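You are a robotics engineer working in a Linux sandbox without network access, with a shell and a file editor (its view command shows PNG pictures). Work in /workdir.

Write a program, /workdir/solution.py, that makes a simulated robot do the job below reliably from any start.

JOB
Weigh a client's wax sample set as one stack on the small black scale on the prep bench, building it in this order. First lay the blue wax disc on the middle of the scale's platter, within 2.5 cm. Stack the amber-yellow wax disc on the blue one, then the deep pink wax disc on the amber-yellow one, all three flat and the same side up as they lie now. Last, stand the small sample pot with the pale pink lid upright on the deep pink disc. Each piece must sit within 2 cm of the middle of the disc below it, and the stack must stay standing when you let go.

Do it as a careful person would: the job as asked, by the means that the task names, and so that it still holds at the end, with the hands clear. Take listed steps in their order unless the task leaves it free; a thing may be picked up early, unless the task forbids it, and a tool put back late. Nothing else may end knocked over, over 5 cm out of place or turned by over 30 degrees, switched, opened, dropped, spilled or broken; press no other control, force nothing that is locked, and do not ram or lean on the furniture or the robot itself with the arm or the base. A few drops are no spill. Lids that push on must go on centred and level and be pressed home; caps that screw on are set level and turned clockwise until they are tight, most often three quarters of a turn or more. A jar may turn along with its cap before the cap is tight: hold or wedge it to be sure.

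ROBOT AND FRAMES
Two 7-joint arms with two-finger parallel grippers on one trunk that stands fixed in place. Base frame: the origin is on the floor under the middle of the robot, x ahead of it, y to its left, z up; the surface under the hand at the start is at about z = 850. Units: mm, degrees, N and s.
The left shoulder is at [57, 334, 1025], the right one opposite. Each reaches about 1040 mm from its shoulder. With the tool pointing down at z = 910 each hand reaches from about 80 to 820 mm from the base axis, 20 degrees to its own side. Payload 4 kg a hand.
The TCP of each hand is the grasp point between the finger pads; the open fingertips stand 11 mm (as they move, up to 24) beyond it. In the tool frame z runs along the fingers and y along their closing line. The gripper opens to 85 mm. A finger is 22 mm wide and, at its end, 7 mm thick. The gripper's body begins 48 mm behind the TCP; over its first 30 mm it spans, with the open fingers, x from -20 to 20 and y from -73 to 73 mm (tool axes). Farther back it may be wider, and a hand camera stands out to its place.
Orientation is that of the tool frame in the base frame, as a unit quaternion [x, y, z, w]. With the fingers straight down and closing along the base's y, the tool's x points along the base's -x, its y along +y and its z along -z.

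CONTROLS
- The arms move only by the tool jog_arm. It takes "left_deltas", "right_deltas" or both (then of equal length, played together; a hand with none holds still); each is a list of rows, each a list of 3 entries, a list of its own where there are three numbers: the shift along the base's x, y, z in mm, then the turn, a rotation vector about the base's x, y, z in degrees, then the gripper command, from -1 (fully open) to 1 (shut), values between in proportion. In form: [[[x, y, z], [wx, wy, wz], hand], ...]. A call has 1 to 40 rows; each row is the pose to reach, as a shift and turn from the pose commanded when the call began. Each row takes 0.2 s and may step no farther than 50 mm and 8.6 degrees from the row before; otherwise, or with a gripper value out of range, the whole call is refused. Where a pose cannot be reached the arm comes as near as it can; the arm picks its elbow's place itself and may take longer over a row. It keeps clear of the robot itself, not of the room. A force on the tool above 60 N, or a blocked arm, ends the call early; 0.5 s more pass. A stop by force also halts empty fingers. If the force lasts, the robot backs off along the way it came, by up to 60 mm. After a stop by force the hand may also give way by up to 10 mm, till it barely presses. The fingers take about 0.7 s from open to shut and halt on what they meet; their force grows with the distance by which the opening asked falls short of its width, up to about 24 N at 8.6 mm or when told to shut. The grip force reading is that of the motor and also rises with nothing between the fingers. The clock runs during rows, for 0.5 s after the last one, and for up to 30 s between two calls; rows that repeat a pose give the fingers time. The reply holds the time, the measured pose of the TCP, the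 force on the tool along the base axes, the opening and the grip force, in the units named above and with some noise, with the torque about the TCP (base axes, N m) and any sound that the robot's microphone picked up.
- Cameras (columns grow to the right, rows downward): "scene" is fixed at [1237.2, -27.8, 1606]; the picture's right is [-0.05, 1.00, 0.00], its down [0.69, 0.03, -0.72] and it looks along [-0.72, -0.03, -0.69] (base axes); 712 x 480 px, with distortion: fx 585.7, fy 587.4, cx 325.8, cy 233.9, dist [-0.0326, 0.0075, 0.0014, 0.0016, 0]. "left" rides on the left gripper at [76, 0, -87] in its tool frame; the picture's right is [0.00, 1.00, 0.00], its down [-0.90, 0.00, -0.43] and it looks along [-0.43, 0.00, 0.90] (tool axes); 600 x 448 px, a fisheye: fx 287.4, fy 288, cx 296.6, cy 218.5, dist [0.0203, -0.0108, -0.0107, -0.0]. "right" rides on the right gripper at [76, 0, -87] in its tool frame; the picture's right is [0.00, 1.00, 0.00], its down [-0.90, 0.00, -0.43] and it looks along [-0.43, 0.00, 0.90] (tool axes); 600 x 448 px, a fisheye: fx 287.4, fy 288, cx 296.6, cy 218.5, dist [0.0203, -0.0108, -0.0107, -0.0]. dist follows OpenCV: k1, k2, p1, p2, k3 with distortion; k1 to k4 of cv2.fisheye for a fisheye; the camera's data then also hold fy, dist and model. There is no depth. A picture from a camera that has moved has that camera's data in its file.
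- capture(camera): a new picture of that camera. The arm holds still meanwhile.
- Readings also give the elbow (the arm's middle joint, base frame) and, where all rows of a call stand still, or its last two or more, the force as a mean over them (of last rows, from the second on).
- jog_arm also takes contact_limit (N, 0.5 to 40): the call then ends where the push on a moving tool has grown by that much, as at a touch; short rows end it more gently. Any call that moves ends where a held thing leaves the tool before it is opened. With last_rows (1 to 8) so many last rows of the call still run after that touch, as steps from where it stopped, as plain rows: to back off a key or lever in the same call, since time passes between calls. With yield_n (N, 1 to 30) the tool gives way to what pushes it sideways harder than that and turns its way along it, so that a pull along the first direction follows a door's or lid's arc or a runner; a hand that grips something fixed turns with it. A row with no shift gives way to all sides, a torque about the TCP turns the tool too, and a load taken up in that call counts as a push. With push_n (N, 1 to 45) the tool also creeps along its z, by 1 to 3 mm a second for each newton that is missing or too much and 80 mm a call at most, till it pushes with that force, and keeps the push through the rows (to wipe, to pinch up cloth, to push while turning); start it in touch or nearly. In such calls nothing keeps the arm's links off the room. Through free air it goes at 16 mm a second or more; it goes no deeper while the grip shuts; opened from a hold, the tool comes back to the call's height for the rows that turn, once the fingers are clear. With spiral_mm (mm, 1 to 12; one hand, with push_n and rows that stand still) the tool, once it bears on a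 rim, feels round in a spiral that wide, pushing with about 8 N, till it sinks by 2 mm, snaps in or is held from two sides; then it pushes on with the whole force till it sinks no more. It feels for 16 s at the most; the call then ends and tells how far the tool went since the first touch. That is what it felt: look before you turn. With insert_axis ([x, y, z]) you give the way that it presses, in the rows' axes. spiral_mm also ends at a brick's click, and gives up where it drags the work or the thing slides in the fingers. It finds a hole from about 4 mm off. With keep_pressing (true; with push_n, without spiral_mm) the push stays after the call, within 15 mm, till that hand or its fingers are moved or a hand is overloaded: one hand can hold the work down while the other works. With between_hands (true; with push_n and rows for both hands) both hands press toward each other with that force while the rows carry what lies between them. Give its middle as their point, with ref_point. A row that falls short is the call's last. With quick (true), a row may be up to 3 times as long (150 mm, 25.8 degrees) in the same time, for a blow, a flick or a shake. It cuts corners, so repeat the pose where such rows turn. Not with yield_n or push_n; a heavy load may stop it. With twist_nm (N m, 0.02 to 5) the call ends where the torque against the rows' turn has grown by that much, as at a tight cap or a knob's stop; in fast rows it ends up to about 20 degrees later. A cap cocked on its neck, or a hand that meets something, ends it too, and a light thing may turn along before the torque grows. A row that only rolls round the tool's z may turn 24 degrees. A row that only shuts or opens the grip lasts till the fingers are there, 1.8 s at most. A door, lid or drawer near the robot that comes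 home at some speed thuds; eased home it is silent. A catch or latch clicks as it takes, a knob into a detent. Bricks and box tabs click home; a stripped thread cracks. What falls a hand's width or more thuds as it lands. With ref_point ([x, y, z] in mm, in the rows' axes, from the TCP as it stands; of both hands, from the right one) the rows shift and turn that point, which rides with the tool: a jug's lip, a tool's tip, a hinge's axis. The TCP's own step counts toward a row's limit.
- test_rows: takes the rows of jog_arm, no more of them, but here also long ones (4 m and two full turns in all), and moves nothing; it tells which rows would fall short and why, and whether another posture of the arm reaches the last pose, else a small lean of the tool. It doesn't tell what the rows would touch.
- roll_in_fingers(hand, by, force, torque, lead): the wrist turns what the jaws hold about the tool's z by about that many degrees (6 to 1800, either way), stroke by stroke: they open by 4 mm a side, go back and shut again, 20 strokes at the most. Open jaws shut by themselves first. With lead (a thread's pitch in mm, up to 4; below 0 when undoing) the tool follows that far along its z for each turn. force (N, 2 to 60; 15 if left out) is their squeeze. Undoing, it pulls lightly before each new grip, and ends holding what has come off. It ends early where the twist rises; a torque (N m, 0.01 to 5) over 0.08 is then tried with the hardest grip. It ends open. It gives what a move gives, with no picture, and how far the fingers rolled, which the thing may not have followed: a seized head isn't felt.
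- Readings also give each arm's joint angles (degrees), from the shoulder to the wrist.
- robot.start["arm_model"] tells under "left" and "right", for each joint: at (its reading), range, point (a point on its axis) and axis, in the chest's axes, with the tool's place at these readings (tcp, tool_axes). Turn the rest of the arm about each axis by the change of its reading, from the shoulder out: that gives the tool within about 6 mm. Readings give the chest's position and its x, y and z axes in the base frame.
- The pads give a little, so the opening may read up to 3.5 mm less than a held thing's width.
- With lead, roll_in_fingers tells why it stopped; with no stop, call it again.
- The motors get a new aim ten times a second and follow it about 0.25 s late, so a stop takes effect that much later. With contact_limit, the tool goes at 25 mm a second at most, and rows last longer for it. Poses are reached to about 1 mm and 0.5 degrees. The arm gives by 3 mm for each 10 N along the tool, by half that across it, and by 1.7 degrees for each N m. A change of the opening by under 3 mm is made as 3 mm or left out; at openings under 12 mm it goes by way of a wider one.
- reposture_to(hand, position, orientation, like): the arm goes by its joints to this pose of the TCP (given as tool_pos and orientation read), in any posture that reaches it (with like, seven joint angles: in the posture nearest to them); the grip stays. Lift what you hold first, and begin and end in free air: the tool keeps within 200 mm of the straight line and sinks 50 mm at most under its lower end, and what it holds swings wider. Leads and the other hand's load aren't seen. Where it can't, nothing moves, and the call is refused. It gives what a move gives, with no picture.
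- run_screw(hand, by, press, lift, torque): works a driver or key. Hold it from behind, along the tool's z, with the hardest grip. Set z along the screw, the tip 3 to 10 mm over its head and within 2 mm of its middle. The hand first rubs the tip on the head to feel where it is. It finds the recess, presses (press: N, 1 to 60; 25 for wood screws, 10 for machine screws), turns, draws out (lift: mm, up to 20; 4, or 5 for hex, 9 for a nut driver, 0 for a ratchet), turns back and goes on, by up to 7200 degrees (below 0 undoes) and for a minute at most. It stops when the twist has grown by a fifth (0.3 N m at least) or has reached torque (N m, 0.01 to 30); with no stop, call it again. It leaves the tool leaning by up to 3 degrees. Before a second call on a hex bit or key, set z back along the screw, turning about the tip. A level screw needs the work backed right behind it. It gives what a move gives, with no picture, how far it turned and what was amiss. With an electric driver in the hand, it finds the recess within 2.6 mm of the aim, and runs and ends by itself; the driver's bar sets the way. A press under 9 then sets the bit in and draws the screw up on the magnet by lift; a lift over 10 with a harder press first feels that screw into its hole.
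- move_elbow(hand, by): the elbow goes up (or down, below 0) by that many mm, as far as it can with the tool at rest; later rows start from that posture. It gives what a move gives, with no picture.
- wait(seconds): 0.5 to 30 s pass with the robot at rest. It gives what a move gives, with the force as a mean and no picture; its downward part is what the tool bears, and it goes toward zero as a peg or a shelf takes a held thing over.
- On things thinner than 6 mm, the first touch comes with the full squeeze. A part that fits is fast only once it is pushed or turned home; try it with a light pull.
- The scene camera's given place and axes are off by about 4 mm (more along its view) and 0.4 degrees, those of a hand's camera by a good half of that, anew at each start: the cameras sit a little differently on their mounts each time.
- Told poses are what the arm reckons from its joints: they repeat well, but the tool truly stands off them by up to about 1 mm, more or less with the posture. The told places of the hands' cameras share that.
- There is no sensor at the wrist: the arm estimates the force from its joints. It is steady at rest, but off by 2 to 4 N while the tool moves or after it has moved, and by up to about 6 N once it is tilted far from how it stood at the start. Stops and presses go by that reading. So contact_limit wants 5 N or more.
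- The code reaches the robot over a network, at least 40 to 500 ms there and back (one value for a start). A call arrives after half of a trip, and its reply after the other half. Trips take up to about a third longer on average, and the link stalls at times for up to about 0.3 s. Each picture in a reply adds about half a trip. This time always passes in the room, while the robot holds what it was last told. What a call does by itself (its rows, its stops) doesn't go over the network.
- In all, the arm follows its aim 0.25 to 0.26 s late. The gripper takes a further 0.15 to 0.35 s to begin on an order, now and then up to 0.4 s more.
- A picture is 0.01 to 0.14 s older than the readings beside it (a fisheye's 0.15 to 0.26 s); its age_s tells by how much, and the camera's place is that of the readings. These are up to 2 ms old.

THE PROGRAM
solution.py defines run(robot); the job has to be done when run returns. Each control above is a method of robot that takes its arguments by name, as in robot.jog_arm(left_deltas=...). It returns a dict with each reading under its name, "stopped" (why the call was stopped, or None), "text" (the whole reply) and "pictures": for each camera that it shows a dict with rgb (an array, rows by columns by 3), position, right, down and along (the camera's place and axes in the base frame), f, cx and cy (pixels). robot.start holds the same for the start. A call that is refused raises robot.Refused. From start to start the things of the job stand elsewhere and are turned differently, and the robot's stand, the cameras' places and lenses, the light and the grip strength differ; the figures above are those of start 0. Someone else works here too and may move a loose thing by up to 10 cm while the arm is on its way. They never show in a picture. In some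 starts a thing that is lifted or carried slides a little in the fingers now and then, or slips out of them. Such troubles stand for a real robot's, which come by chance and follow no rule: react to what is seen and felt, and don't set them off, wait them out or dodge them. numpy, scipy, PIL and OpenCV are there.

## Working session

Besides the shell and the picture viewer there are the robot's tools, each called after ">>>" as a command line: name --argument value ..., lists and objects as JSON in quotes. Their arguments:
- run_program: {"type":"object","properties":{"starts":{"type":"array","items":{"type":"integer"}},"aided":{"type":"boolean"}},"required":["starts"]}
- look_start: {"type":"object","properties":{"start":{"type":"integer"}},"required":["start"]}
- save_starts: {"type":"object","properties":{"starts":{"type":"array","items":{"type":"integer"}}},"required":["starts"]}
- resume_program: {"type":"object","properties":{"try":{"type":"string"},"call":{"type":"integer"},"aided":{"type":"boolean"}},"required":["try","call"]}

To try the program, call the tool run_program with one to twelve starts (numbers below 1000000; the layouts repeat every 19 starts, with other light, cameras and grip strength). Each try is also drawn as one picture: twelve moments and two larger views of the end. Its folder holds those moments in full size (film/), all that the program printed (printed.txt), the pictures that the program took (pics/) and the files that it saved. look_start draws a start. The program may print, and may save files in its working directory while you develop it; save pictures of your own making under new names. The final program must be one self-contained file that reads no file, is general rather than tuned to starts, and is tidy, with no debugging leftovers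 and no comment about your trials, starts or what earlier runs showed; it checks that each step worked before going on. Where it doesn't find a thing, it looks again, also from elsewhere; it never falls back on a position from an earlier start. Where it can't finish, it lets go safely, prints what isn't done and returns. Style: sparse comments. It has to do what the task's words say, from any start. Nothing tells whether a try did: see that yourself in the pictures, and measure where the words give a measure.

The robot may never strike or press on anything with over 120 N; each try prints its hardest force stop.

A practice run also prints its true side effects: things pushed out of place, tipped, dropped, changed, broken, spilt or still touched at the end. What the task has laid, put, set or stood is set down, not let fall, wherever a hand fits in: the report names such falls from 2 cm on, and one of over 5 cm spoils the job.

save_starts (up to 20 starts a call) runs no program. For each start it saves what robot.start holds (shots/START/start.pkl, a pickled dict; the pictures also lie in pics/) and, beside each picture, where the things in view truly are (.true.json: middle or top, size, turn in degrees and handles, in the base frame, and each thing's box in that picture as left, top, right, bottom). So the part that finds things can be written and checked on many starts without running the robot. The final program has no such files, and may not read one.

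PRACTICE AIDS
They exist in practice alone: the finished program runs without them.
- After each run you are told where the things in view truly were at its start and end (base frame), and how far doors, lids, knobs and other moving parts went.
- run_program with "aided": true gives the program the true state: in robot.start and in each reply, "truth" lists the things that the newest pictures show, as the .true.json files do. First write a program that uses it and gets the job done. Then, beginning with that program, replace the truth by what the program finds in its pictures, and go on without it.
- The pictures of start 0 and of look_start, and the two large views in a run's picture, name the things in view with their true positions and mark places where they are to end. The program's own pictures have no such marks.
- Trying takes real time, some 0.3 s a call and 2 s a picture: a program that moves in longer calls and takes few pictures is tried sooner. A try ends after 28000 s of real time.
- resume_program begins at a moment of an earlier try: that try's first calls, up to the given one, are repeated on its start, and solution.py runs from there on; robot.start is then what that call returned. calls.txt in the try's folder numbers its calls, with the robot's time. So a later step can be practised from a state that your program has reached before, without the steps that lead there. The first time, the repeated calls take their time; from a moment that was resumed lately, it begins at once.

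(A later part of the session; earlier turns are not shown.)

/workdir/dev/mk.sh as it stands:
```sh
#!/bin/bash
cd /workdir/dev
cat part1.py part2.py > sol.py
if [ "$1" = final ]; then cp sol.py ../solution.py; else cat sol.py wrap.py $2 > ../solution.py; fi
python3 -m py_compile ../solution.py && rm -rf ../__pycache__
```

>>> run_program --starts '[300,301,302,303,304,305,306,307,308,309,310,311]' --aided false

```text
start 300: the program ran to its end; ended at 157 s after 87 calls; force stops 0; side effects: none; picture: runs/033_start300/film.png
truly, at the start (base frame, mm): azulene wax tablet middle [713.0, 254.0, 858.0], turned 90.0 degrees; bench scale pan top [810.0, -170.0, 883.0], turned -90.0 degrees; honey wax tablet middle [453.0, 47.0, 858.0], turned -89.0 degrees; rose wax tablet middle [534.0, 236.0, 858.0], turned -78.0 degrees; sample pot of cream middle [679.0, -10.0, 859.0], turned 68.0 degrees; bench cloth middle [537.0, -98.0, 853.0], its own corners [[647.0, -191.0, 853.0], [632.0, 6.0, 854.0], [434.0, -8.0, 853.0], [449.0, -205.0, 853.0]], 100% lying open
truly, at the end (base frame, mm): azulene wax tablet middle [811.0, -171.0, 890.0], turned 80.0 degrees; bench scale pan top [810.0, -170.0, 882.0], turned -90.0 degrees; honey wax tablet middle [810.0, -170.0, 906.0], turned -117.0 degrees; rose wax tablet middle [809.0, -170.0, 922.0], turned -111.0 degrees; sample pot of cream middle [805.0, -171.0, 940.0], turned 58.0 degrees
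truly, parts that move: bench scale tare button slides from 0 (shut) to 3 (open) mm: -0 at the start, -0 to -0 on the way, -0 at the end; bench scale platter slides from 0 (shut) to 6 (open) mm: 0.4 at the start, 0.4 to 2.2 on the way, 0.7 at the end; cordless firming wand power switch turns from -7 (shut) to 7 (open) degrees: -7 at the start, -7 to -7 on the way, -7 at the end; prep bench end stack top drawer slides from 0 (shut) to 343 (open) mm: 0 at the start, 0 to 0 on the way, 0 at the end; prep bench second-row stack top drawer slides from 0 (shut) to 343 (open) mm: -0 at the start, -0 to -0 on the way, -0 at the end; label printer print button slides from 0 (shut) to 3 (open) mm: -0 at the start, -0 to -0 on the way, -0 at the end; prep bench end stack second drawer slides from 0 (shut) to 343 (open) mm: 0 at the start, 0 to 0 on the way, 0 at the end; prep bench second-row stack second drawer slides from 0 (shut) to 343 (open) mm: 0 at the start, 0 to 0 on the way, 0 at the end
The blue disc is in place, 1 mm off the middle.
The amber disc is in place, 1 mm off the middle.
The deep pink disc is in place, 2 mm off the middle.
The sample pot is in place, 3 mm off the middle.
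The stack is complete.

start 301: the program ran to its end; ended at 182 s after 105 calls; force stops 0; side effects: none; picture: runs/033_start301/film.png
truly, at the start (base frame, mm): azulene wax tablet middle [521.0, 143.0, 858.0], turned 134.0 degrees; bench scale pan top [810.0, -170.0, 883.0], turned -90.0 degrees; honey wax tablet middle [658.0, 227.0, 858.0], turned 122.0 degrees; rose wax tablet middle [608.0, 410.0, 858.0], turned -124.0 degrees; sample pot of cream middle [853.0, -36.0, 859.0], turned 171.0 degrees; bench cloth middle [537.0, -98.0, 853.0], its own corners [[647.0, -191.0, 853.0], [632.0, 6.0, 854.0], [434.0, -8.0, 853.0], [449.0, -205.0, 853.0]], 100% lying open
truly, at the end (base frame, mm): azulene wax tablet middle [808.0, -171.0, 890.0], turned 105.0 degrees; bench scale pan top [810.0, -170.0, 882.0], turned -90.0 degrees; honey wax tablet middle [809.0, -170.0, 906.0], turned 98.0 degrees; rose wax tablet middle [809.0, -170.0, 922.0], turned -160.0 degrees; sample pot of cream middle [807.0, -170.0, 940.0], turned 167.0 degrees
truly, parts that move: bench scale tare button slides from 0 (shut) to 3 (open) mm: -0 at the start, -0 to -0 on the way, -0 at the end; bench scale platter slides from 0 (shut) to 6 (open) mm: 0.4 at the start, 0.4 to 2 on the way, 0.7 at the end; cordless firming wand power switch turns from -7 (shut) to 7 (open) degrees: -7 at the start, -7 to -7 on the way, -7 at the end; prep bench end stack top drawer slides from 0 (shut) to 343 (open) mm: 0 at the start, 0 to 0 on the way, 0 at the end; prep bench second-row stack top drawer slides from 0 (shut) to 343 (open) mm: -0 at the start, -0 to -0 on the way, -0 at the end; prep bench end stack second drawer slides from 0 (shut) to 343 (open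) mm: 0 at the start, 0 to 0 on the way, 0 at the end; label printer print button slides from 0 (shut) to 3 (open) mm: -0 at the start, -0 to -0 on the way, -0 at the end; prep bench second-row stack second drawer slides from 0 (shut) to 343 (open) mm: 0 at the start, 0 to 0 on the way, 0 at the end
The blue disc is in place, 0 mm off the middle.
Trying the amber disc again: it has moved.
The amber disc is in place, 1 mm off the middle.
The deep pink disc is in place, 2 mm off the middle.
The sample pot is in place, 1 mm off the middle.
The stack is complete.

start 302: the program ran to its end; ended at 178 s after 103 calls; force stops 0; side effects: none; picture: runs/033_start302/film.png
truly, at the start (base frame, mm): azulene wax tablet middle [565.0, 127.0, 858.0], turned 174.0 degrees; bench scale pan top [810.0, -220.0, 883.0], turned -90.0 degrees; honey wax tablet middle [659.0, 106.0, 858.0], turned -115.0 degrees; rose wax tablet middle [490.0, 325.0, 858.0], turned -135.0 degrees; sample pot of cream middle [832.0, -50.0, 859.0], turned 100.0 degrees; bench cloth middle [537.0, -148.0, 853.0], its own corners [[647.0, -241.0, 853.0], [632.0, -44.0, 854.0], [434.0, -58.0, 853.0], [449.0, -255.0, 853.0]], 100% lying open; open tub of contact gel middle [760.0, 290.0, 875.0], turned -90.0 degrees; gel spatula middle [740.0, 80.0, 855.0], turned 94.0 degrees; bench scale tare button middle [724.0, -266.0, 875.0], slid to -0.0 (shut 0.0, open 3.0); clay brush middle [815.0, 70.0, 856.0], turned 87.0 degrees; prep bench second-row stack top drawer middle [617.0, 372.0, 698.0], slid to -0.0 (shut 0.0, open 343.0); bench scale middle [793.0, -220.0, 861.0], turned -90.0 degrees; prep bench end stack top drawer middle [617.0, -89.0, 698.0], slid to 0.0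 (shut 0.0, open 343.0); bench scale platter middle [812.0, -220.0, 881.0], slid to 0.4 (shut 0.0, open 6.0)
truly, at the end (base frame, mm): azulene wax tablet middle [807.0, -221.0, 890.0], turned 158.0 degrees; bench scale pan top [810.0, -220.0, 882.0], turned -90.0 degrees; honey wax tablet middle [808.0, -221.0, 906.0], turned -139.0 degrees; rose wax tablet middle [811.0, -221.0, 922.0], turned -180.0 degrees; sample pot of cream middle [810.0, -222.0, 940.0], turned 92.0 degrees; bench cloth middle [537.0, -148.0, 853.0], its own corners [[647.0, -241.0, 853.0], [632.0, -44.0, 854.0], [434.0, -58.0, 853.0], [449.0, -255.0, 853.0]], 100% lying open
truly, parts that move: bench scale tare button slides from 0 (shut) to 3 (open) mm: -0 at the start, -0 to -0 on the way, -0 at the end; prep bench second-row stack top drawer slides from 0 (shut) to 343 (open) mm: -0 at the start, -0 to -0 on the way, -0 at the end; prep bench end stack top drawer slides from 0 (shut) to 343 (open) mm: 0 at the start, 0 to 0 on the way, 0 at the end; bench scale platter slides from 0 (shut) to 6 (open) mm: 0.4 at the start, 0.4 to 2 on the way, 0.7 at the end; cordless firming wand power switch turns from -7 (shut) to 7 (open) degrees: -7 at the start, -7 to -7 on the way, -7 at the end; label printer print button slides from 0 (shut) to 3 (open) mm: -0 at the start, -0 to -0 on the way, -0 at the end
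Trying the blue disc again: it slipped out of the fingers.
The blue disc is in place, 1 mm off the middle.
The amber disc is in place, 2 mm off the middle.
The deep pink disc is in place, 2 mm off the middle.
The sample pot is in place, 2 mm off the middle.
The stack is complete.

start 303: the program ran to its end; ended at 252 s after 108 calls; force stops 0; side effects: none; picture: runs/033_start303/film.png
truly, at the start (base frame, mm): azulene wax tablet middle [518.0, 204.0, 858.0], turned 170.0 degrees; bench scale pan top [860.0, -220.0, 883.0], turned -90.0 degrees; honey wax tablet middle [703.0, 10.0, 858.0], turned -70.0 degrees; rose wax tablet middle [513.0, 458.0, 858.0], turned -31.0 degrees; sample pot of cream middle [688.0, 233.0, 859.0], turned 53.0 degrees; bench cloth middle [587.0, -148.0, 853.0], its own corners [[697.0, -241.0, 853.0], [682.0, -44.0, 854.0], [484.0, -58.0, 853.0], [499.0, -255.0, 853.0]], 100% lying open
truly, at the end (base frame, mm): azulene wax tablet middle [859.0, -220.0, 890.0], turned 132.0 degrees; bench scale pan top [860.0, -220.0, 882.0], turned -90.0 degrees; honey wax tablet middle [861.0, -219.0, 906.0], turned -87.0 degrees; rose wax tablet middle [863.0, -218.0, 922.0], turned -80.0 degrees; sample pot of cream middle [865.0, -217.0, 940.0], turned 22.0 degrees; bench cloth middle [587.0, -148.0, 853.0], its own corners [[697.0, -241.0, 853.0], [682.0, -44.0, 854.0], [484.0, -58.0, 853.0], [499.0, -255.0, 853.0]], 100% lying open
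truly, parts that move: bench scale tare button slides from 0 (shut) to 3 (open) mm: -0 at the start, -0 to -0 on the way, -0 at the end; bench scale platter slides from 0 (shut) to 6 (open) mm: 0.4 at the start, 0.4 to 1.6 on the way, 0.7 at the end; cordless firming wand power switch turns from -7 (shut) to 7 (open) degrees: -7 at the start, -7 to -7 on the way, -7 at the end; prep bench end stack top drawer slides from 0 (shut) to 343 (open) mm: 0 at the start, 0 to 0 on the way, 0 at the end; prep bench second-row stack top drawer slides from 0 (shut) to 343 (open) mm: -0 at the start, -0 to -0 on the way, -0 at the end; prep bench second-row stack second drawer slides from 0 (shut) to 343 (open) mm: 0 at the start, 0 to 0 on the way, 0 at the end; prep bench end stack second drawer slides from 0 (shut) to 343 (open) mm: 0 at the start, 0 to 0 on the way, 0 at the end; label printer print button slides from 0 (shut) to 3 (open) mm: -0 at the start, -0 to -0 on the way, -0 at the end
Trying the blue disc again: it slipped out of the fingers.
Trying the blue disc again: it has moved.
The blue disc is in place, 2 mm off the middle.
The amber disc is in place, 3 mm off the middle.
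The deep pink disc is in place, 2 mm off the middle.
The sample pot is in place, 1 mm off the middle.
The stack is complete.

start 304: the program ran to its end; ended at 188 s after 99 calls; force stops 0; side effects: none; picture: runs/033_start304/film.png
truly, at the start (base frame, mm): azulene wax tablet middle [522.0, 136.0, 858.0], turned -109.0 degrees; bench scale pan top [810.0, -270.0, 883.0], turned -90.0 degrees; honey wax tablet middle [529.0, 38.0, 858.0], turned -104.0 degrees; rose wax tablet middle [439.0, 129.0, 858.0], turned -6.0 degrees; sample pot of cream middle [622.0, 188.0, 859.0], turned -109.0 degrees; bench cloth middle [537.0, -198.0, 853.0], its own corners [[647.0, -291.0, 853.0], [632.0, -94.0, 854.0], [434.0, -108.0, 853.0], [449.0, -305.0, 853.0]], 100% lying open; gel spatula middle [740.0, 30.0, 855.0], turned 94.0 degrees; bench scale tare button middle [724.0, -316.0, 875.0], slid to -0.0 (shut 0.0, open 3.0); prep bench end stack top drawer middle [617.0, -139.0, 698.0], slid to 0.0 (shut 0.0, open 343.0); open tub of contact gel middle [760.0, 240.0, 875.0], turned -90.0 degrees; bench scale middle [793.0, -270.0, 861.0], turned -90.0 degrees; bench scale platter middle [812.0, -270.0, 881.0], slid to 0.4 (shut 0.0, open 6.0); clay brush middle [815.0, 20.0, 856.0], turned 87.0 degrees
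truly, at the end (base frame, mm): azulene wax tablet middle [809.0, -270.0, 890.0], turned -143.0 degrees; bench scale pan top [810.0, -270.0, 882.0], turned -90.0 degrees; honey wax tablet middle [809.0, -270.0, 906.0], turned -133.0 degrees; rose wax tablet middle [811.0, -269.0, 922.0], turned -47.0 degrees; sample pot of cream middle [811.0, -269.0, 940.0], turned -143.0 degrees; bench cloth middle [537.0, -198.0, 853.0], its own corners [[647.0, -291.0, 853.0], [632.0, -94.0, 854.0], [434.0, -108.0, 853.0], [449.0, -305.0, 853.0]], 100% lying open
truly, parts that move: bench scale tare button slides from 0 (shut) to 3 (open) mm: -0 at the start, -0 to -0 on the way, -0 at the end; prep bench end stack top drawer slides from 0 (shut) to 343 (open) mm: 0 at the start, 0 to 0 on the way, 0 at the end; bench scale platter slides from 0 (shut) to 6 (open) mm: 0.4 at the start, 0.4 to 1.9 on the way, 0.7 at the end; label printer print button slides from 0 (shut) to 3 (open) mm: -0 at the start, -0 to -0 on the way, -0 at the end; cordless firming wand power switch turns from -7 (shut) to 7 (open) degrees: -7 at the start, -7 to -7 on the way, -7 at the end; prep bench second-row stack top drawer slides from 0 (shut) to 343 (open) mm: -0 at the start, -0 to -0 on the way, -0 at the end; prep bench second-row stack second drawer slides from 0 (shut) to 343 (open) mm: 0 at the start, 0 to 0 on the way, 0 at the end; prep bench end stack second drawer slides from 0 (shut) to 343 (open) mm: 0 at the start, 0 to 0 on the way, 0 at the end
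Trying the blue disc again: it has moved.
The blue disc is in place, 1 mm off the middle.
The amber disc is in place, 1 mm off the middle.
The deep pink disc is in place, 2 mm off the middle.
The sample pot is in place, 0 mm off the middle.
The stack is complete.

start 305: the program ran to its end; ended at 184 s after 94 calls; force stops 0; side effects: none; picture: runs/033_start305/film.png
truly, at the start (base frame, mm): azulene wax tablet middle [728.0, -58.0, 858.0], turned -137.0 degrees; bench scale pan top [810.0, -220.0, 883.0], turned -90.0 degrees; honey wax tablet middle [556.0, 159.0, 858.0], turned 166.0 degrees; rose wax tablet middle [437.0, 228.0, 858.0], turned -169.0 degrees; sample pot of cream middle [571.0, 32.0, 859.0], turned -177.0 degrees; bench cloth middle [537.0, -148.0, 853.0], its own corners [[647.0, -241.0, 853.0], [632.0, -44.0, 854.0], [434.0, -58.0, 853.0], [449.0, -255.0, 853.0]], 100% lying open; bench scale tare button middle [724.0, -266.0, 875.0], slid to -0.0 (shut 0.0, open 3.0); open tub of contact gel middle [760.0, 290.0, 875.0], turned -90.0 degrees; gel spatula middle [740.0, 80.0, 855.0], turned 94.0 degrees; bench scale middle [793.0, -220.0, 861.0], turned -90.0 degrees; bench scale platter middle [812.0, -220.0, 881.0], slid to 0.4 (shut 0.0, open 6.0)
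truly, at the end (base frame, mm): azulene wax tablet middle [808.0, -219.0, 890.0], turned -146.0 degrees; bench scale pan top [810.0, -220.0, 882.0], turned -90.0 degrees; honey wax tablet middle [810.0, -218.0, 906.0], turned 140.0 degrees; rose wax tablet middle [813.0, -217.0, 922.0], turned 148.0 degrees; sample pot of cream middle [814.0, -218.0, 940.0], turned 159.0 degrees; bench cloth middle [537.0, -148.0, 853.0], its own corners [[647.0, -241.0, 853.0], [632.0, -44.0, 854.0], [434.0, -58.0, 853.0], [449.0, -255.0, 853.0]], 100% lying open
truly, parts that move: bench scale tare button slides from 0 (shut) to 3 (open) mm: -0 at the start, -0 to -0 on the way, -0 at the end; bench scale platter slides from 0 (shut) to 6 (open) mm: 0.4 at the start, 0.4 to 1.8 on the way, 0.7 at the end; cordless firming wand power switch turns from -7 (shut) to 7 (open) degrees: -7 at the start, -7 to -7 on the way, -7 at the end; label printer print button slides from 0 (shut) to 3 (open) mm: -0 at the start, -0 to -0 on the way, -0 at the end; prep bench end stack top drawer slides from 0 (shut) to 343 (open) mm: 0 at the start, 0 to 0 on the way, 0 at the end; prep bench second-row stack top drawer slides from 0 (shut) to 343 (open) mm: -0 at the start, -0 to -0 on the way, -0 at the end; prep bench second-row stack second drawer slides from 0 (shut) to 343 (open) mm: 0 at the start, 0 to 0 on the way, 0 at the end; prep bench end stack second drawer slides from 0 (shut) to 343 (open) mm: 0 at the start, 0 to 0 on the way, 0 at the end
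The blue disc is in place, 2 mm off the middle.
Trying the amber disc again: it has moved.
The amber disc is in place, 2 mm off the middle.
The deep pink disc is in place, 2 mm off the middle.
The sample pot is in place, 1 mm off the middle.
The stack is complete.

start 306: the program ran to its end; ended at 185 s after 92 calls; force stops 0; side effects: none; picture: runs/033_start306/film.png
truly, at the start (base frame, mm): azulene wax tablet middle [471.0, 64.0, 858.0], turned 97.0 degrees; bench scale pan top [810.0, -170.0, 883.0], turned -90.0 degrees; honey wax tablet middle [640.0, 317.0, 858.0], turned -54.0 degrees; rose wax tablet middle [485.0, 372.0, 858.0], turned 34.0 degrees; sample pot of cream middle [606.0, 246.0, 859.0], turned 49.0 degrees; bench cloth middle [537.0, -98.0, 853.0], its own corners [[647.0, -191.0, 853.0], [632.0, 6.0, 854.0], [434.0, -8.0, 853.0], [449.0, -205.0, 853.0]], 100% lying open; open tub of contact gel middle [760.0, 340.0, 875.0], turned -90.0 degrees; prep bench second-row stack top drawer middle [617.0, 422.0, 698.0], slid to -0.0 (shut 0.0, open 343.0); practice belly pad middle [810.0, 560.0, 880.0], turned -90.0 degrees
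truly, at the end (base frame, mm): azulene wax tablet middle [807.0, -174.0, 890.0], turned 69.0 degrees; bench scale pan top [810.0, -170.0, 882.0], turned -90.0 degrees; honey wax tablet middle [807.0, -174.0, 906.0], turned -86.0 degrees; rose wax tablet middle [808.0, -175.0, 922.0], turned -8.0 degrees; sample pot of cream middle [802.0, -176.0, 940.0], turned 18.0 degrees
truly, parts that move: prep bench second-row stack top drawer slides from 0 (shut) to 343 (open) mm: -0 at the start, -0 to -0 on the way, -0 at the end; bench scale tare button slides from 0 (shut) to 3 (open) mm: -0 at the start, -0 to -0 on the way, -0 at the end; bench scale platter slides from 0 (shut) to 6 (open) mm: 0.4 at the start, 0.4 to 2 on the way, 0.7 at the end; cordless firming wand power switch turns from -7 (shut) to 7 (open) degrees: -7 at the start, -7 to -7 on the way, -7 at the end; prep bench end stack top drawer slides from 0 (shut) to 343 (open) mm: 0 at the start, 0 to 0 on the way, 0 at the end; prep bench end stack second drawer slides from 0 (shut) to 343 (open) mm: 0 at the start, 0 to 0 on the way, 0 at the end; label printer print button slides from 0 (shut) to 3 (open) mm: -0 at the start, -0 to -0 on the way, -0 at the end; prep bench second-row stack second drawer slides from 0 (shut) to 343 (open) mm: 0 at the start, 0 to 0 on the way, 0 at the end
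The blue disc is in place, 1 mm off the middle.
The amber disc is in place, 1 mm off the middle.
The deep pink disc is in place, 2 mm off the middle.
The sample pot is in place, 5 mm off the middle.
The stack is complete.

start 307: the program ran to its end; ended at 176 s after 98 calls; force stops 0; side effects: none; picture: runs/033_start307/film.png
truly, at the start (base frame, mm): azulene wax tablet middle [521.0, 75.0, 858.0], turned 75.0 degrees; bench scale pan top [810.0, -220.0, 883.0], turned -90.0 degrees; honey wax tablet middle [619.0, 242.0, 858.0], turned 128.0 degrees; rose wax tablet middle [459.0, 137.0, 858.0], turned 170.0 degrees; sample pot of cream middle [607.0, 73.0, 859.0], turned -120.0 degrees; bench cloth middle [537.0, -148.0, 853.0], its own corners [[647.0, -241.0, 853.0], [632.0, -44.0, 854.0], [434.0, -58.0, 853.0], [449.0, -255.0, 853.0]], 100% lying open; bench scale tare button middle [724.0, -266.0, 875.0], slid to -0.0 (shut 0.0, open 3.0); gel spatula middle [740.0, 80.0, 855.0], turned 94.0 degrees; prep bench end stack top drawer middle [617.0, -89.0, 698.0], slid to 0.0 (shut 0.0, open 343.0); bench scale middle [793.0, -220.0, 861.0], turned -90.0 degrees; bench scale platter middle [812.0, -220.0, 881.0], slid to 0.4 (shut 0.0, open 6.0); open tub of contact gel middle [760.0, 290.0, 875.0], turned -90.0 degrees
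truly, at the end (base frame, mm): azulene wax tablet middle [809.0, -218.0, 890.0], turned 46.0 degrees; bench scale pan top [810.0, -220.0, 882.0], turned -90.0 degrees; honey wax tablet middle [811.0, -216.0, 906.0], turned 102.0 degrees; rose wax tablet middle [813.0, -215.0, 922.0], turned 133.0 degrees; sample pot of cream middle [812.0, -214.0, 940.0], turned -143.0 degrees; bench cloth middle [537.0, -148.0, 853.0], its own corners [[647.0, -241.0, 853.0], [632.0, -44.0, 854.0], [434.0, -58.0, 853.0], [449.0, -255.0, 853.0]], 100% lying open
truly, parts that move: bench scale tare button slides from 0 (shut) to 3 (open) mm: -0 at the start, -0 to -0 on the way, -0 at the end; prep bench end stack top drawer slides from 0 (shut) to 343 (open) mm: 0 at the start, 0 to 0 on the way, 0 at the end; bench scale platter slides from 0 (shut) to 6 (open) mm: 0.4 at the start, 0.4 to 2.1 on the way, 0.7 at the end; cordless firming wand power switch turns from -7 (shut) to 7 (open) degrees: -7 at the start, -7 to -7 on the way, -7 at the end; label printer print button slides from 0 (shut) to 3 (open) mm: -0 at the start, -0 to -0 on the way, -0 at the end; prep bench second-row stack top drawer slides from 0 (shut) to 343 (open) mm: -0 at the start, -0 to -0 on the way, -0 at the end; prep bench end stack second drawer slides from 0 (shut) to 343 (open) mm: 0 at the start, 0 to 0 on the way, 0 at the end
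The blue disc is in place, 2 mm off the middle.
Trying the amber disc again: it has moved.
The amber disc is in place, 3 mm off the middle.
The deep pink disc is in place, 2 mm off the middle.
The sample pot is in place, 1 mm off the middle.
The stack is complete.

start 308: the program ran to its end; ended at 177 s after 90 calls; force stops 0; side effects: none; picture: runs/033_start308/film.png
truly, at the start (base frame, mm): azulene wax tablet middle [615.0, 83.0, 858.0], turned -157.0 degrees; bench scale pan top [810.0, -220.0, 883.0], turned -90.0 degrees; honey wax tablet middle [454.0, 241.0, 858.0], turned 23.0 degrees; rose wax tablet middle [585.0, 305.0, 858.0], turned 61.0 degrees; sample pot of cream middle [686.0, 128.0, 859.0], turned 50.0 degrees; bench cloth middle [537.0, -148.0, 853.0], its own corners [[647.0, -241.0, 853.0], [632.0, -44.0, 854.0], [434.0, -58.0, 853.0], [449.0, -255.0, 853.0]], 100% lying open; open tub of contact gel middle [760.0, 290.0, 875.0], turned -90.0 degrees; bench scale tare button middle [724.0, -266.0, 875.0], slid to -0.0 (shut 0.0, open 3.0); prep bench second-row stack top drawer middle [617.0, 372.0, 698.0], slid to -0.0 (shut 0.0, open 343.0); gel spatula middle [740.0, 80.0, 855.0], turned 94.0 degrees; bench scale middle [793.0, -220.0, 861.0], turned -90.0 degrees; bench scale platter middle [812.0, -220.0, 881.0], slid to 0.4 (shut 0.0, open 6.0)
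truly, at the end (base frame, mm): azulene wax tablet middle [808.0, -220.0, 890.0], turned 179.0 degrees; bench scale pan top [810.0, -220.0, 882.0], turned -90.0 degrees; honey wax tablet middle [810.0, -219.0, 906.0], turned -19.0 degrees; rose wax tablet middle [812.0, -219.0, 922.0], turned 69.0 degrees; sample pot of cream middle [812.0, -218.0, 940.0], turned 26.0 degrees; bench cloth middle [537.0, -148.0, 853.0], its own corners [[647.0, -241.0, 853.0], [632.0, -44.0, 854.0], [434.0, -58.0, 853.0], [449.0, -255.0, 853.0]], 100% lying open
truly, parts that move: bench scale tare button slides from 0 (shut) to 3 (open) mm: -0 at the start, -0 to -0 on the way, -0 at the end; prep bench second-row stack top drawer slides from 0 (shut) to 343 (open) mm: -0 at the start, -0 to -0 on the way, -0 at the end; bench scale platter slides from 0 (shut) to 6 (open) mm: 0.4 at the start, 0.4 to 2.1 on the way, 0.7 at the end; cordless firming wand power switch turns from -7 (shut) to 7 (open) degrees: -7 at the start, -7 to -7 on the way, -7 at the end; label printer print button slides from 0 (shut) to 3 (open) mm: -0 at the start, -0 to -0 on the way, -0 at the end; prep bench end stack top drawer slides from 0 (shut) to 343 (open) mm: 0 at the start, 0 to 0 on the way, 0 at the end; prep bench second-row stack second drawer slides from 0 (shut) to 343 (open) mm: 0 at the start, 0 to 0 on the way, 0 at the end
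The blue disc is in place, 2 mm off the middle.
The amber disc is in place, 2 mm off the middle.
The deep pink disc is in place, 1 mm off the middle.
The sample pot is in place, 0 mm off the middle.
The stack is complete.

start 309: the program ran to its end; ended at 292 s after 173 calls; force stops 0; side effects: none; picture: runs/033_start309/film.png
truly, at the start (base frame, mm): azulene wax tablet middle [666.0, 62.0, 858.0], turned -170.0 degrees; bench scale pan top [810.0, -220.0, 883.0], turned -90.0 degrees; honey wax tablet middle [492.0, 12.0, 858.0], turned 121.0 degrees; rose wax tablet middle [610.0, 338.0, 858.0], turned 119.0 degrees; sample pot of cream middle [648.0, 144.0, 859.0], turned -141.0 degrees; bench cloth middle [537.0, -148.0, 853.0], its own corners [[647.0, -241.0, 853.0], [632.0, -44.0, 854.0], [434.0, -58.0, 853.0], [449.0, -255.0, 853.0]], 100% lying open; bench scale tare button middle [724.0, -266.0, 875.0], slid to -0.0 (shut 0.0, open 3.0); open tub of contact gel middle [760.0, 290.0, 875.0], turned -90.0 degrees; bench scale middle [793.0, -220.0, 861.0], turned -90.0 degrees; prep bench end stack top drawer middle [617.0, -89.0, 698.0], slid to 0.0 (shut 0.0, open 343.0); bench scale platter middle [812.0, -220.0, 881.0], slid to 0.4 (shut 0.0, open 6.0); gel spatula middle [740.0, 80.0, 855.0], turned 94.0 degrees; prep bench second-row stack top drawer middle [617.0, 372.0, 698.0], slid to -0.0 (shut 0.0, open 343.0)
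truly, at the end (base frame, mm): azulene wax tablet middle [807.0, -220.0, 890.0], turned 168.0 degrees; bench scale pan top [810.0, -220.0, 882.0], turned -90.0 degrees; honey wax tablet middle [810.0, -219.0, 906.0], turned 96.0 degrees; rose wax tablet middle [814.0, -218.0, 922.0], turned 85.0 degrees; sample pot of cream middle [815.0, -219.0, 940.0], turned -166.0 degrees; bench cloth middle [537.0, -148.0, 853.0], its own corners [[647.0, -241.0, 853.0], [632.0, -44.0, 854.0], [434.0, -58.0, 853.0], [449.0, -255.0, 853.0]], 100% lying open
truly, parts that move: bench scale tare button slides from 0 (shut) to 3 (open) mm: -0 at the start, -0 to -0 on the way, -0 at the end; prep bench end stack top drawer slides from 0 (shut) to 343 (open) mm: 0 at the start, 0 to 0 on the way, 0 at the end; bench scale platter slides from 0 (shut) to 6 (open) mm: 0.4 at the start, 0.4 to 1.9 on the way, 0.7 at the end; prep bench second-row stack top drawer slides from 0 (shut) to 343 (open) mm: -0 at the start, -0 to -0 on the way, -0 at the end; cordless firming wand power switch turns from -7 (shut) to 7 (open) degrees: -7 at the start, -7 to -7 on the way, -7 at the end; label printer print button slides from 0 (shut) to 3 (open) mm: -0 at the start, -0 to -0 on the way, -0 at the end; prep bench end stack second drawer slides from 0 (shut) to 343 (open) mm: 0 at the start, 0 to 0 on the way, 0 at the end; prep bench second-row stack second drawer slides from 0 (shut) to 343 (open) mm: 0 at the start, 0 to 0 on the way, 0 at the end
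Trying the blue disc again: it slipped out of the fingers.
Trying the blue disc again: it slipped out of the fingers.
Trying the blue disc again: it has moved.
Trying the blue disc again: it slipped out of the fingers.
Trying the blue disc again: it slipped out of the fingers.
Trying the blue disc again: it slipped out of the fingers.
Trying the blue disc again: it slipped out of the fingers.
The blue disc is in place, 1 mm off the middle.
The amber disc is in place, 3 mm off the middle.
The deep pink disc is in place, 2 mm off the middle.
The sample pot is in place, 1 mm off the middle.
The stack is complete.

start 310: the program ran to its end; ended at 204 s after 113 calls; force stops 0; side effects: none; picture: runs/033_start310/film.png
truly, at the start (base frame, mm): azulene wax tablet middle [666.0, 191.0, 858.0], turned 128.0 degrees; bench scale pan top [810.0, -270.0, 883.0], turned -90.0 degrees; honey wax tablet middle [458.0, 49.0, 858.0], turned -82.0 degrees; rose wax tablet middle [649.0, 26.0, 858.0], turned -26.0 degrees; sample pot of cream middle [547.0, 89.0, 859.0], turned 106.0 degrees; bench cloth middle [537.0, -198.0, 853.0], its own corners [[647.0, -291.0, 853.0], [632.0, -94.0, 854.0], [434.0, -108.0, 853.0], [449.0, -305.0, 853.0]], 100% lying open; open tub of contact gel middle [760.0, 240.0, 875.0], turned -90.0 degrees; gel spatula middle [740.0, 30.0, 855.0], turned 94.0 degrees; bench scale tare button middle [724.0, -316.0, 875.0], slid to -0.0 (shut 0.0, open 3.0); prep bench second-row stack top drawer middle [617.0, 322.0, 698.0], slid to -0.0 (shut 0.0, open 343.0); clay brush middle [815.0, 20.0, 856.0], turned 87.0 degrees; prep bench end stack top drawer middle [617.0, -139.0, 698.0], slid to 0.0 (shut 0.0, open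 343.0); bench scale middle [793.0, -270.0, 861.0], turned -90.0 degrees; practice belly pad middle [810.0, 460.0, 880.0], turned -90.0 degrees; bench scale platter middle [812.0, -270.0, 881.0], slid to 0.4 (shut 0.0, open 6.0); open tub of clay mask middle [910.0, 230.0, 875.0], turned -90.0 degrees
truly, at the end (base frame, mm): azulene wax tablet middle [810.0, -270.0, 890.0], turned 72.0 degrees; bench scale pan top [810.0, -270.0, 882.0], turned -90.0 degrees; honey wax tablet middle [814.0, -269.0, 906.0], turned -116.0 degrees; rose wax tablet middle [817.0, -268.0, 922.0], turned -49.0 degrees; sample pot of cream middle [820.0, -267.0, 940.0], turned 74.0 degrees; bench cloth middle [537.0, -198.0, 853.0], its own corners [[647.0, -291.0, 853.0], [632.0, -94.0, 854.0], [434.0, -108.0, 853.0], [449.0, -305.0, 853.0]], 100% lying open
truly, parts that move: bench scale tare button slides from 0 (shut) to 3 (open) mm: -0 at the start, -0 to -0 on the way, -0 at the end; prep bench second-row stack top drawer slides from 0 (shut) to 343 (open) mm: -0 at the start, -0 to -0 on the way, -0 at the end; prep bench end stack top drawer slides from 0 (shut) to 343 (open) mm: 0 at the start, 0 to 0 on the way, 0 at the end; bench scale platter slides from 0 (shut) to 6 (open) mm: 0.4 at the start, 0.4 to 1.9 on the way, 0.7 at the end; cordless firming wand power switch turns from -7 (shut) to 7 (open) degrees: -7 at the start, -7 to -7 on the way, -7 at the end; tint shaker start button slides from 0 (shut) to 3 (open) mm: -0 at the start, -0 to -0 on the way, -0 at the end; label printer print button slides from 0 (shut) to 3 (open) mm: -0 at the start, -0 to -0 on the way, -0 at the end; prep bench end stack second drawer slides from 0 (shut) to 343 (open) mm: 0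 at the start, 0 to 0 on the way, 0 at the end
Trying the blue disc again: it has moved.
The blue disc has slid in the fingers; taking a new grip.
The blue disc is in place, 4 mm off the middle.
The amber disc is in place, 3 mm off the middle.
The deep pink disc is in place, 4 mm off the middle.
The sample pot is in place, 3 mm off the middle.
The stack is complete.

start 311: the program ran to its end; ended at 204 s after 104 calls; force stops 0; side effects: rose wax tablet tipped; sample pot tipped; picture: runs/033_start311/film.png
truly, at the start (base frame, mm): azulene wax tablet middle [493.0, 108.0, 858.0], turned -116.0 degrees; bench scale pan top [810.0, -170.0, 883.0], turned -90.0 degrees; honey wax tablet middle [629.0, 380.0, 858.0], turned -19.0 degrees; rose wax tablet middle [444.0, 290.0, 858.0], turned -131.0 degrees; sample pot of cream middle [662.0, 46.0, 859.0], turned -144.0 degrees; bench cloth middle [537.0, -98.0, 853.0], its own corners [[647.0, -191.0, 853.0], [632.0, 6.0, 854.0], [434.0, -8.0, 853.0], [449.0, -205.0, 853.0]], 100% lying open; bench scale tare button middle [724.0, -216.0, 875.0], slid to -0.0 (shut 0.0, open 3.0); bench scale middle [793.0, -170.0, 861.0], turned -90.0 degrees; bench scale platter middle [812.0, -170.0, 881.0], slid to 0.4 (shut 0.0, open 6.0); prep bench end stack top drawer middle [617.0, -39.0, 698.0], slid to 0.0 (shut 0.0, open 343.0)
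truly, at the end (base frame, mm): azulene wax tablet middle [808.0, -170.0, 890.0], turned -134.0 degrees; bench scale pan top [810.0, -170.0, 882.0], turned -90.0 degrees; honey wax tablet middle [816.0, -166.0, 906.0], turned -53.0 degrees; rose wax tablet middle [847.0, -150.0, 901.0], turned -180.0 degrees; sample pot of cream middle [931.0, -69.0, 865.0], turned -135.0 degrees
truly, parts that move: bench scale tare button slides from 0 (shut) to 3 (open) mm: -0 at the start, -0 to -0 on the way, -0 at the end; bench scale platter slides from 0 (shut) to 6 (open) mm: 0.4 at the start, 0.4 to 2.1 on the way, 0.7 at the end; prep bench end stack top drawer slides from 0 (shut) to 343 (open) mm: 0 at the start, 0 to 0 on the way, 0 at the end; cordless firming wand power switch turns from -7 (shut) to 7 (open) degrees: -7 at the start, -7 to -7 on the way, -7 at the end; prep bench second-row stack top drawer slides from 0 (shut) to 343 (open) mm: -0 at the start, -0 to -0 on the way, -0 at the end; prep bench end stack second drawer slides from 0 (shut) to 343 (open) mm: 0 at the start, 0 to 0 on the way, 0 at the end; label printer print button slides from 0 (shut) to 3 (open) mm: -0 at the start, -0 to -0 on the way, -0 at the end; prep bench second-row stack second drawer slides from 0 (shut) to 343 (open) mm: 0 at the start, 0 to 0 on the way, 0 at the end
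Trying the blue disc again: it has moved.
The blue disc is in place, 4 mm off the middle.
The amber disc is in place, 3 mm off the middle.
The deep pink disc is in place, 4 mm off the middle.
The sample pot lies on its side; standing it up.
Stopping: the sample pot is out of reach.
Not stacked: sample pot.
```

View /workdir/runs/033_start311/film.png

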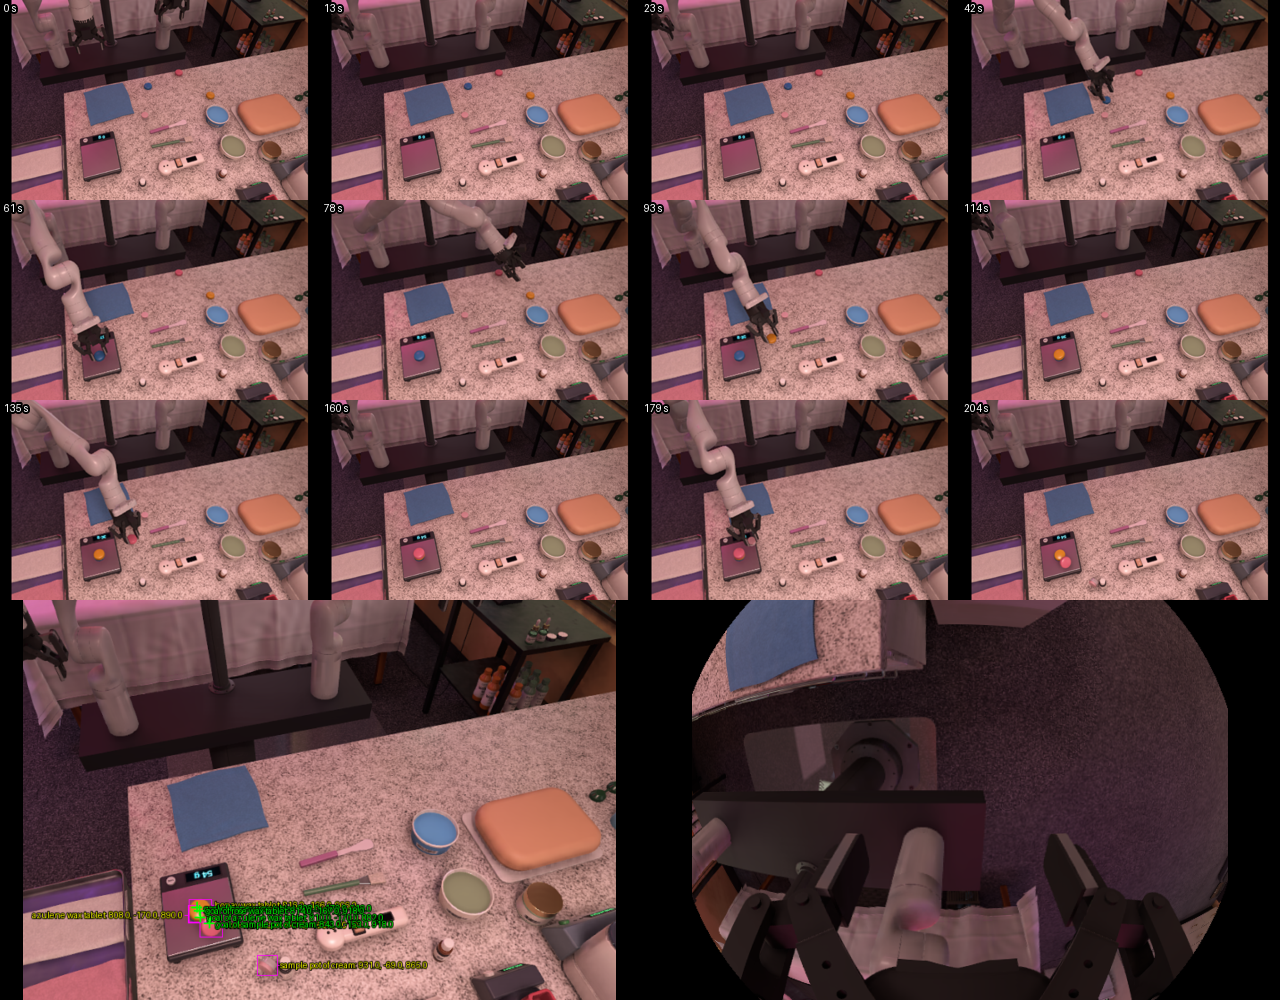

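```bash
cd /workdir/runs/033_start311; ls . pics film | head -120; cut -c1-200 calls.txt | tail -45
```

```text
.:
calls.txt
film
film.png
pics
printed.txt
solution.py

film:
00_0s.png
01_13s.png
02_23s.png
03_42s.png
04_61s.png
05_78s.png
06_93s.png
07_114s.png
08_135s.png
09_160s.png
10_179s.png
11_204s.png

pics:
000_left.json
000_left.png
000_right.json
000_right.png
000_scene.json
000_scene.png
005_scene.json
005_scene.png
007_right.json
007_right.png
010_scene.json
010_scene.png
012_right.json
012_right.png
016_right.json
016_right.png
021_right.json
021_right.png
023_right.json
023_right.png
027_right.json
027_right.png
029_right.json
029_right.png
033_right.json
033_right.png
036_right.json
036_right.png
045_right.json
045_right.png
047_scene.json
047_scene.png
050_right.json
050_right.png
053_right.json
053_right.png
056_right.json
056_right.png
060_right.json
060_right.png
062_right.json
062_right.png
071_right.json
071_right.png
073_scene.json
073_scene.png
075_right.json
075_right.png
079_right.json
079_right.png
082_right.json
082_right.png
086_right.json
086_right.png
088_right.json
088_right.png
096_right.json
096_right.png
100_scene.json
100_scene.png
102_right.json
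102_right.png
106_right.json
106_right.png
108_right.json
108_right.png
111_right.json
111_right.png
114_right.json
114_right.png
122_right.json
122_right.png
124_right.json
124_right.png
126_right.json
126_right.png
60 119.7 s capture
61 121.9 s jog_arm
62 123.5 s jog_arm
63 123.8 s capture
64 126.2 s jog_arm
65 126.4 s capture
66 128.9 s jog_arm
67 134.9 s jog_arm
68 135.2 s capture
69 137.7 s jog_arm
70 138.0 s capture
71 140.3 s jog_arm
72 145.4 s jog_arm
73 146.4 s jog_arm
74 148.0 s jog_arm
75 150.2 s jog_arm
76 151.7 s jog_arm
77 151.9 s capture
78 155.9 s jog_arm
79 160.0 s reposture_to
80 160.3 s capture
81 165.1 s jog_arm
82 165.3 s capture
83 167.6 s jog_arm
84 169.2 s jog_arm
85 169.5 s capture
86 171.8 s jog_arm
87 172.1 s capture
88 174.1 s jog_arm
89 176.9 s jog_arm
90 177.2 s capture
91 179.4 s jog_arm
92 179.7 s capture
93 182.4 s jog_arm
94 186.9 s jog_arm
95 187.8 s jog_arm
96 189.4 s jog_arm
97 191.6 s jog_arm
98 193.1 s jog_arm
99 193.4 s capture
100 195.6 s jog_arm
101 195.9 s capture
102 198.4 s jog_arm
103 198.7 s capture
104 204.1 s jog_arm
```

```bash
cd /workdir/runs/033_start311; python3 - <<'E'
from PIL import Image, ImageDraw
import json
names=['096_right','102_right','106_right','108_right','111_right','114_right','122_right','124_right','126_right']
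W=Image.new('RGB',(1800,448*3))
for i,n in enumerate(names):
    im=Image.open(f'pics/{n}.png').convert('RGB'); d=ImageDraw.Draw(im); d.text((5,5),n,fill='yellow')
    W.paste(im,(600*(i%3),448*(i//3)))
    j=json.load(open(f'pics/{n}.json')); print(n,[round(x,1) for x in j['position']],[round(x,2) for x in j['along']])
W.save('/tmp/m311.png')
E
cat /workdir/dev/wrap.py | head -70
```

```text
096_right [773.3, -174.3, 1159.7] [0.08, 0.02, -1.0]
102_right [617.7, 21.4, 1095.1] [0.06, 0.05, -1.0]
106_right [676.9, 58.5, 1022.1] [0.07, 0.05, -1.0]
108_right [676.0, 55.9, 990.0] [0.07, 0.04, -1.0]
111_right [788.8, -26.7, 1018.2] [0.07, 0.03, -1.0]
114_right [790.1, -110.5, 1039.2] [0.08, 0.03, -1.0]
122_right [776.7, -173.7, 1176.4] [0.08, 0.02, -1.0]
124_right [815.2, -173.4, 1128.1] [0.08, 0.02, -1.0]
126_right [857.1, -96.5, 1096.1] [0.21, 0.06, -0.98]


import pickle as _pickle
_run = run
class _Tap:
    def __init__(s, robot):
        s.r, s.start, s.Refused, s.log = robot, robot.start, robot.Refused, []
        s.out = open('trace.txt', 'w')
    def __getattr__(s, name):
        def call(**k):
            import traceback
            where = '>'.join(f.name for f in traceback.extract_stack()[:-1] if f.name not in ('run', 'build', 'step', 'jog', '_new_jog', '_run', 'follow', 'move', '<module>', 'view', '_run_module_as_main', '_run_code'))[-60:]
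            try:
                r = getattr(s.r, name)(**k)
            except s.Refused as e:
                print('REFUSED', where, name, e, file=s.out, flush=True); raise
            side = k.get('hand') or k.get('camera') or ('left' if 'left_deltas' in k else 'right')
            if name == 'capture':
                s.log.append(dict(tag=where, cam=side, pic=r['pictures'][side], truth=r.get('truth', []), time=r.get('time_s'), tcp=np.array(r.get(side+'_tool_pos', (0, 0, 0))), rot=r.get(side+'_orientation'), opening=r.get(side+'_opening')))
                print('   PIC', len(s.log)-1, side, where, *[f"{t['name'][:4]}{t['centre']}t{t['tilt']}" for t in r.get('truth', []) if 'tablet' in t['name'] or 'sample pot' in t['name']], file=s.out, flush=True)
            else:
                print(r['time_s'], side[0], where, name if name != 'jog_arm' else len(k[side+'_deltas']), r[side+'_tool_pos'], r[side+'_opening'], r[side+'_grip_force'], r[side+'_ft_force'], [round(a) for a in r[side+'_joint angles']], (r['stopped'] or '')[:90], [l[:150] for l in r['text'].split('\n') if 'sound' in l or 'short' in l] or '', file=s.out, flush=True)
            return r
        return call
def run(robot):
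    tap = _Tap(robot)
    try: _run(tap)
    finally: _pickle.dump(tap.log, open('log.pkl', 'wb'))
```

View /tmp/m311.png

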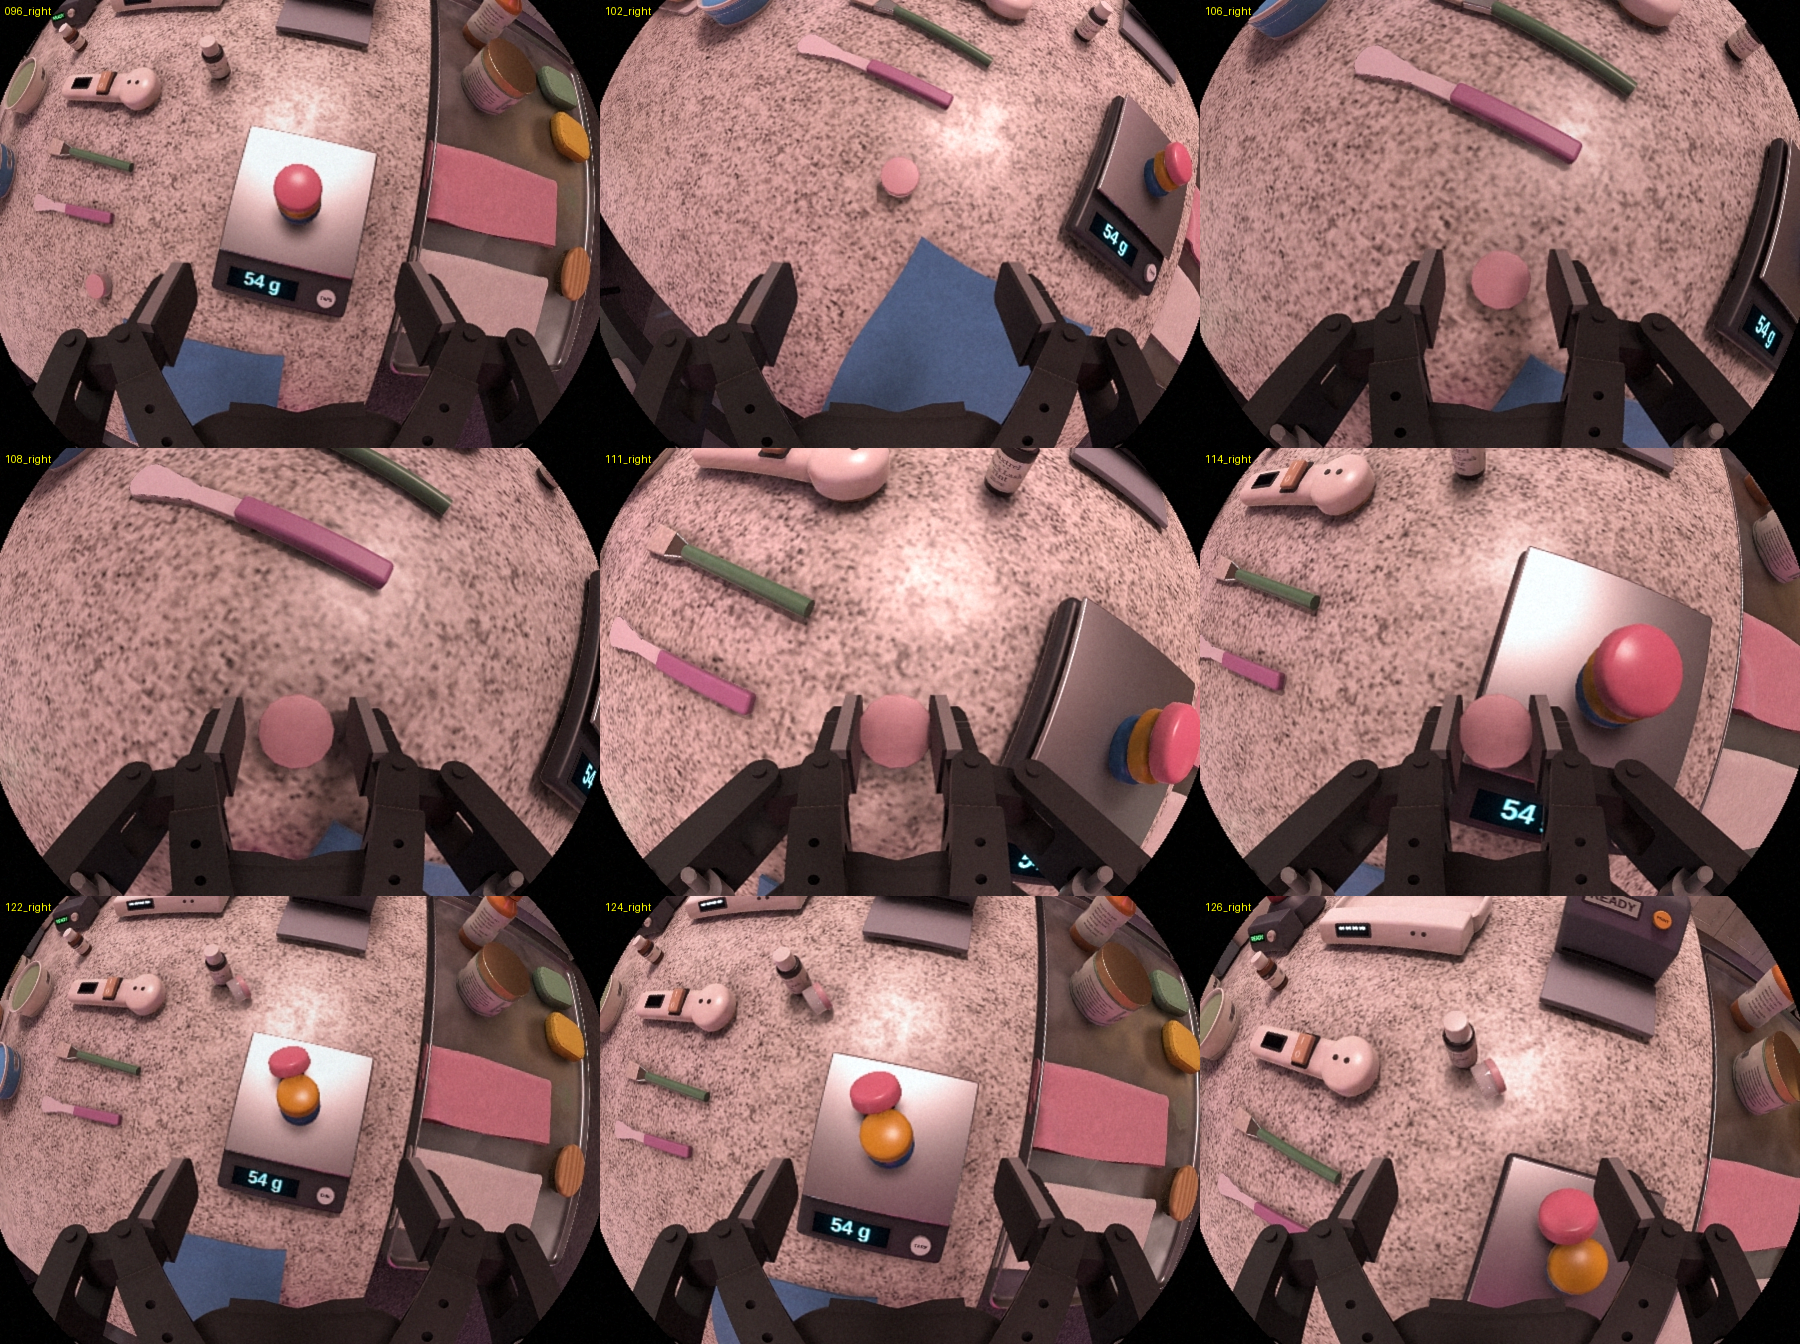

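```bash
cd /workdir; cp dev/part1.py dev/part1_v33.py; cp dev/part2.py dev/part2_v33.py; dev/mk.sh dev
```

```text
(no output)
```

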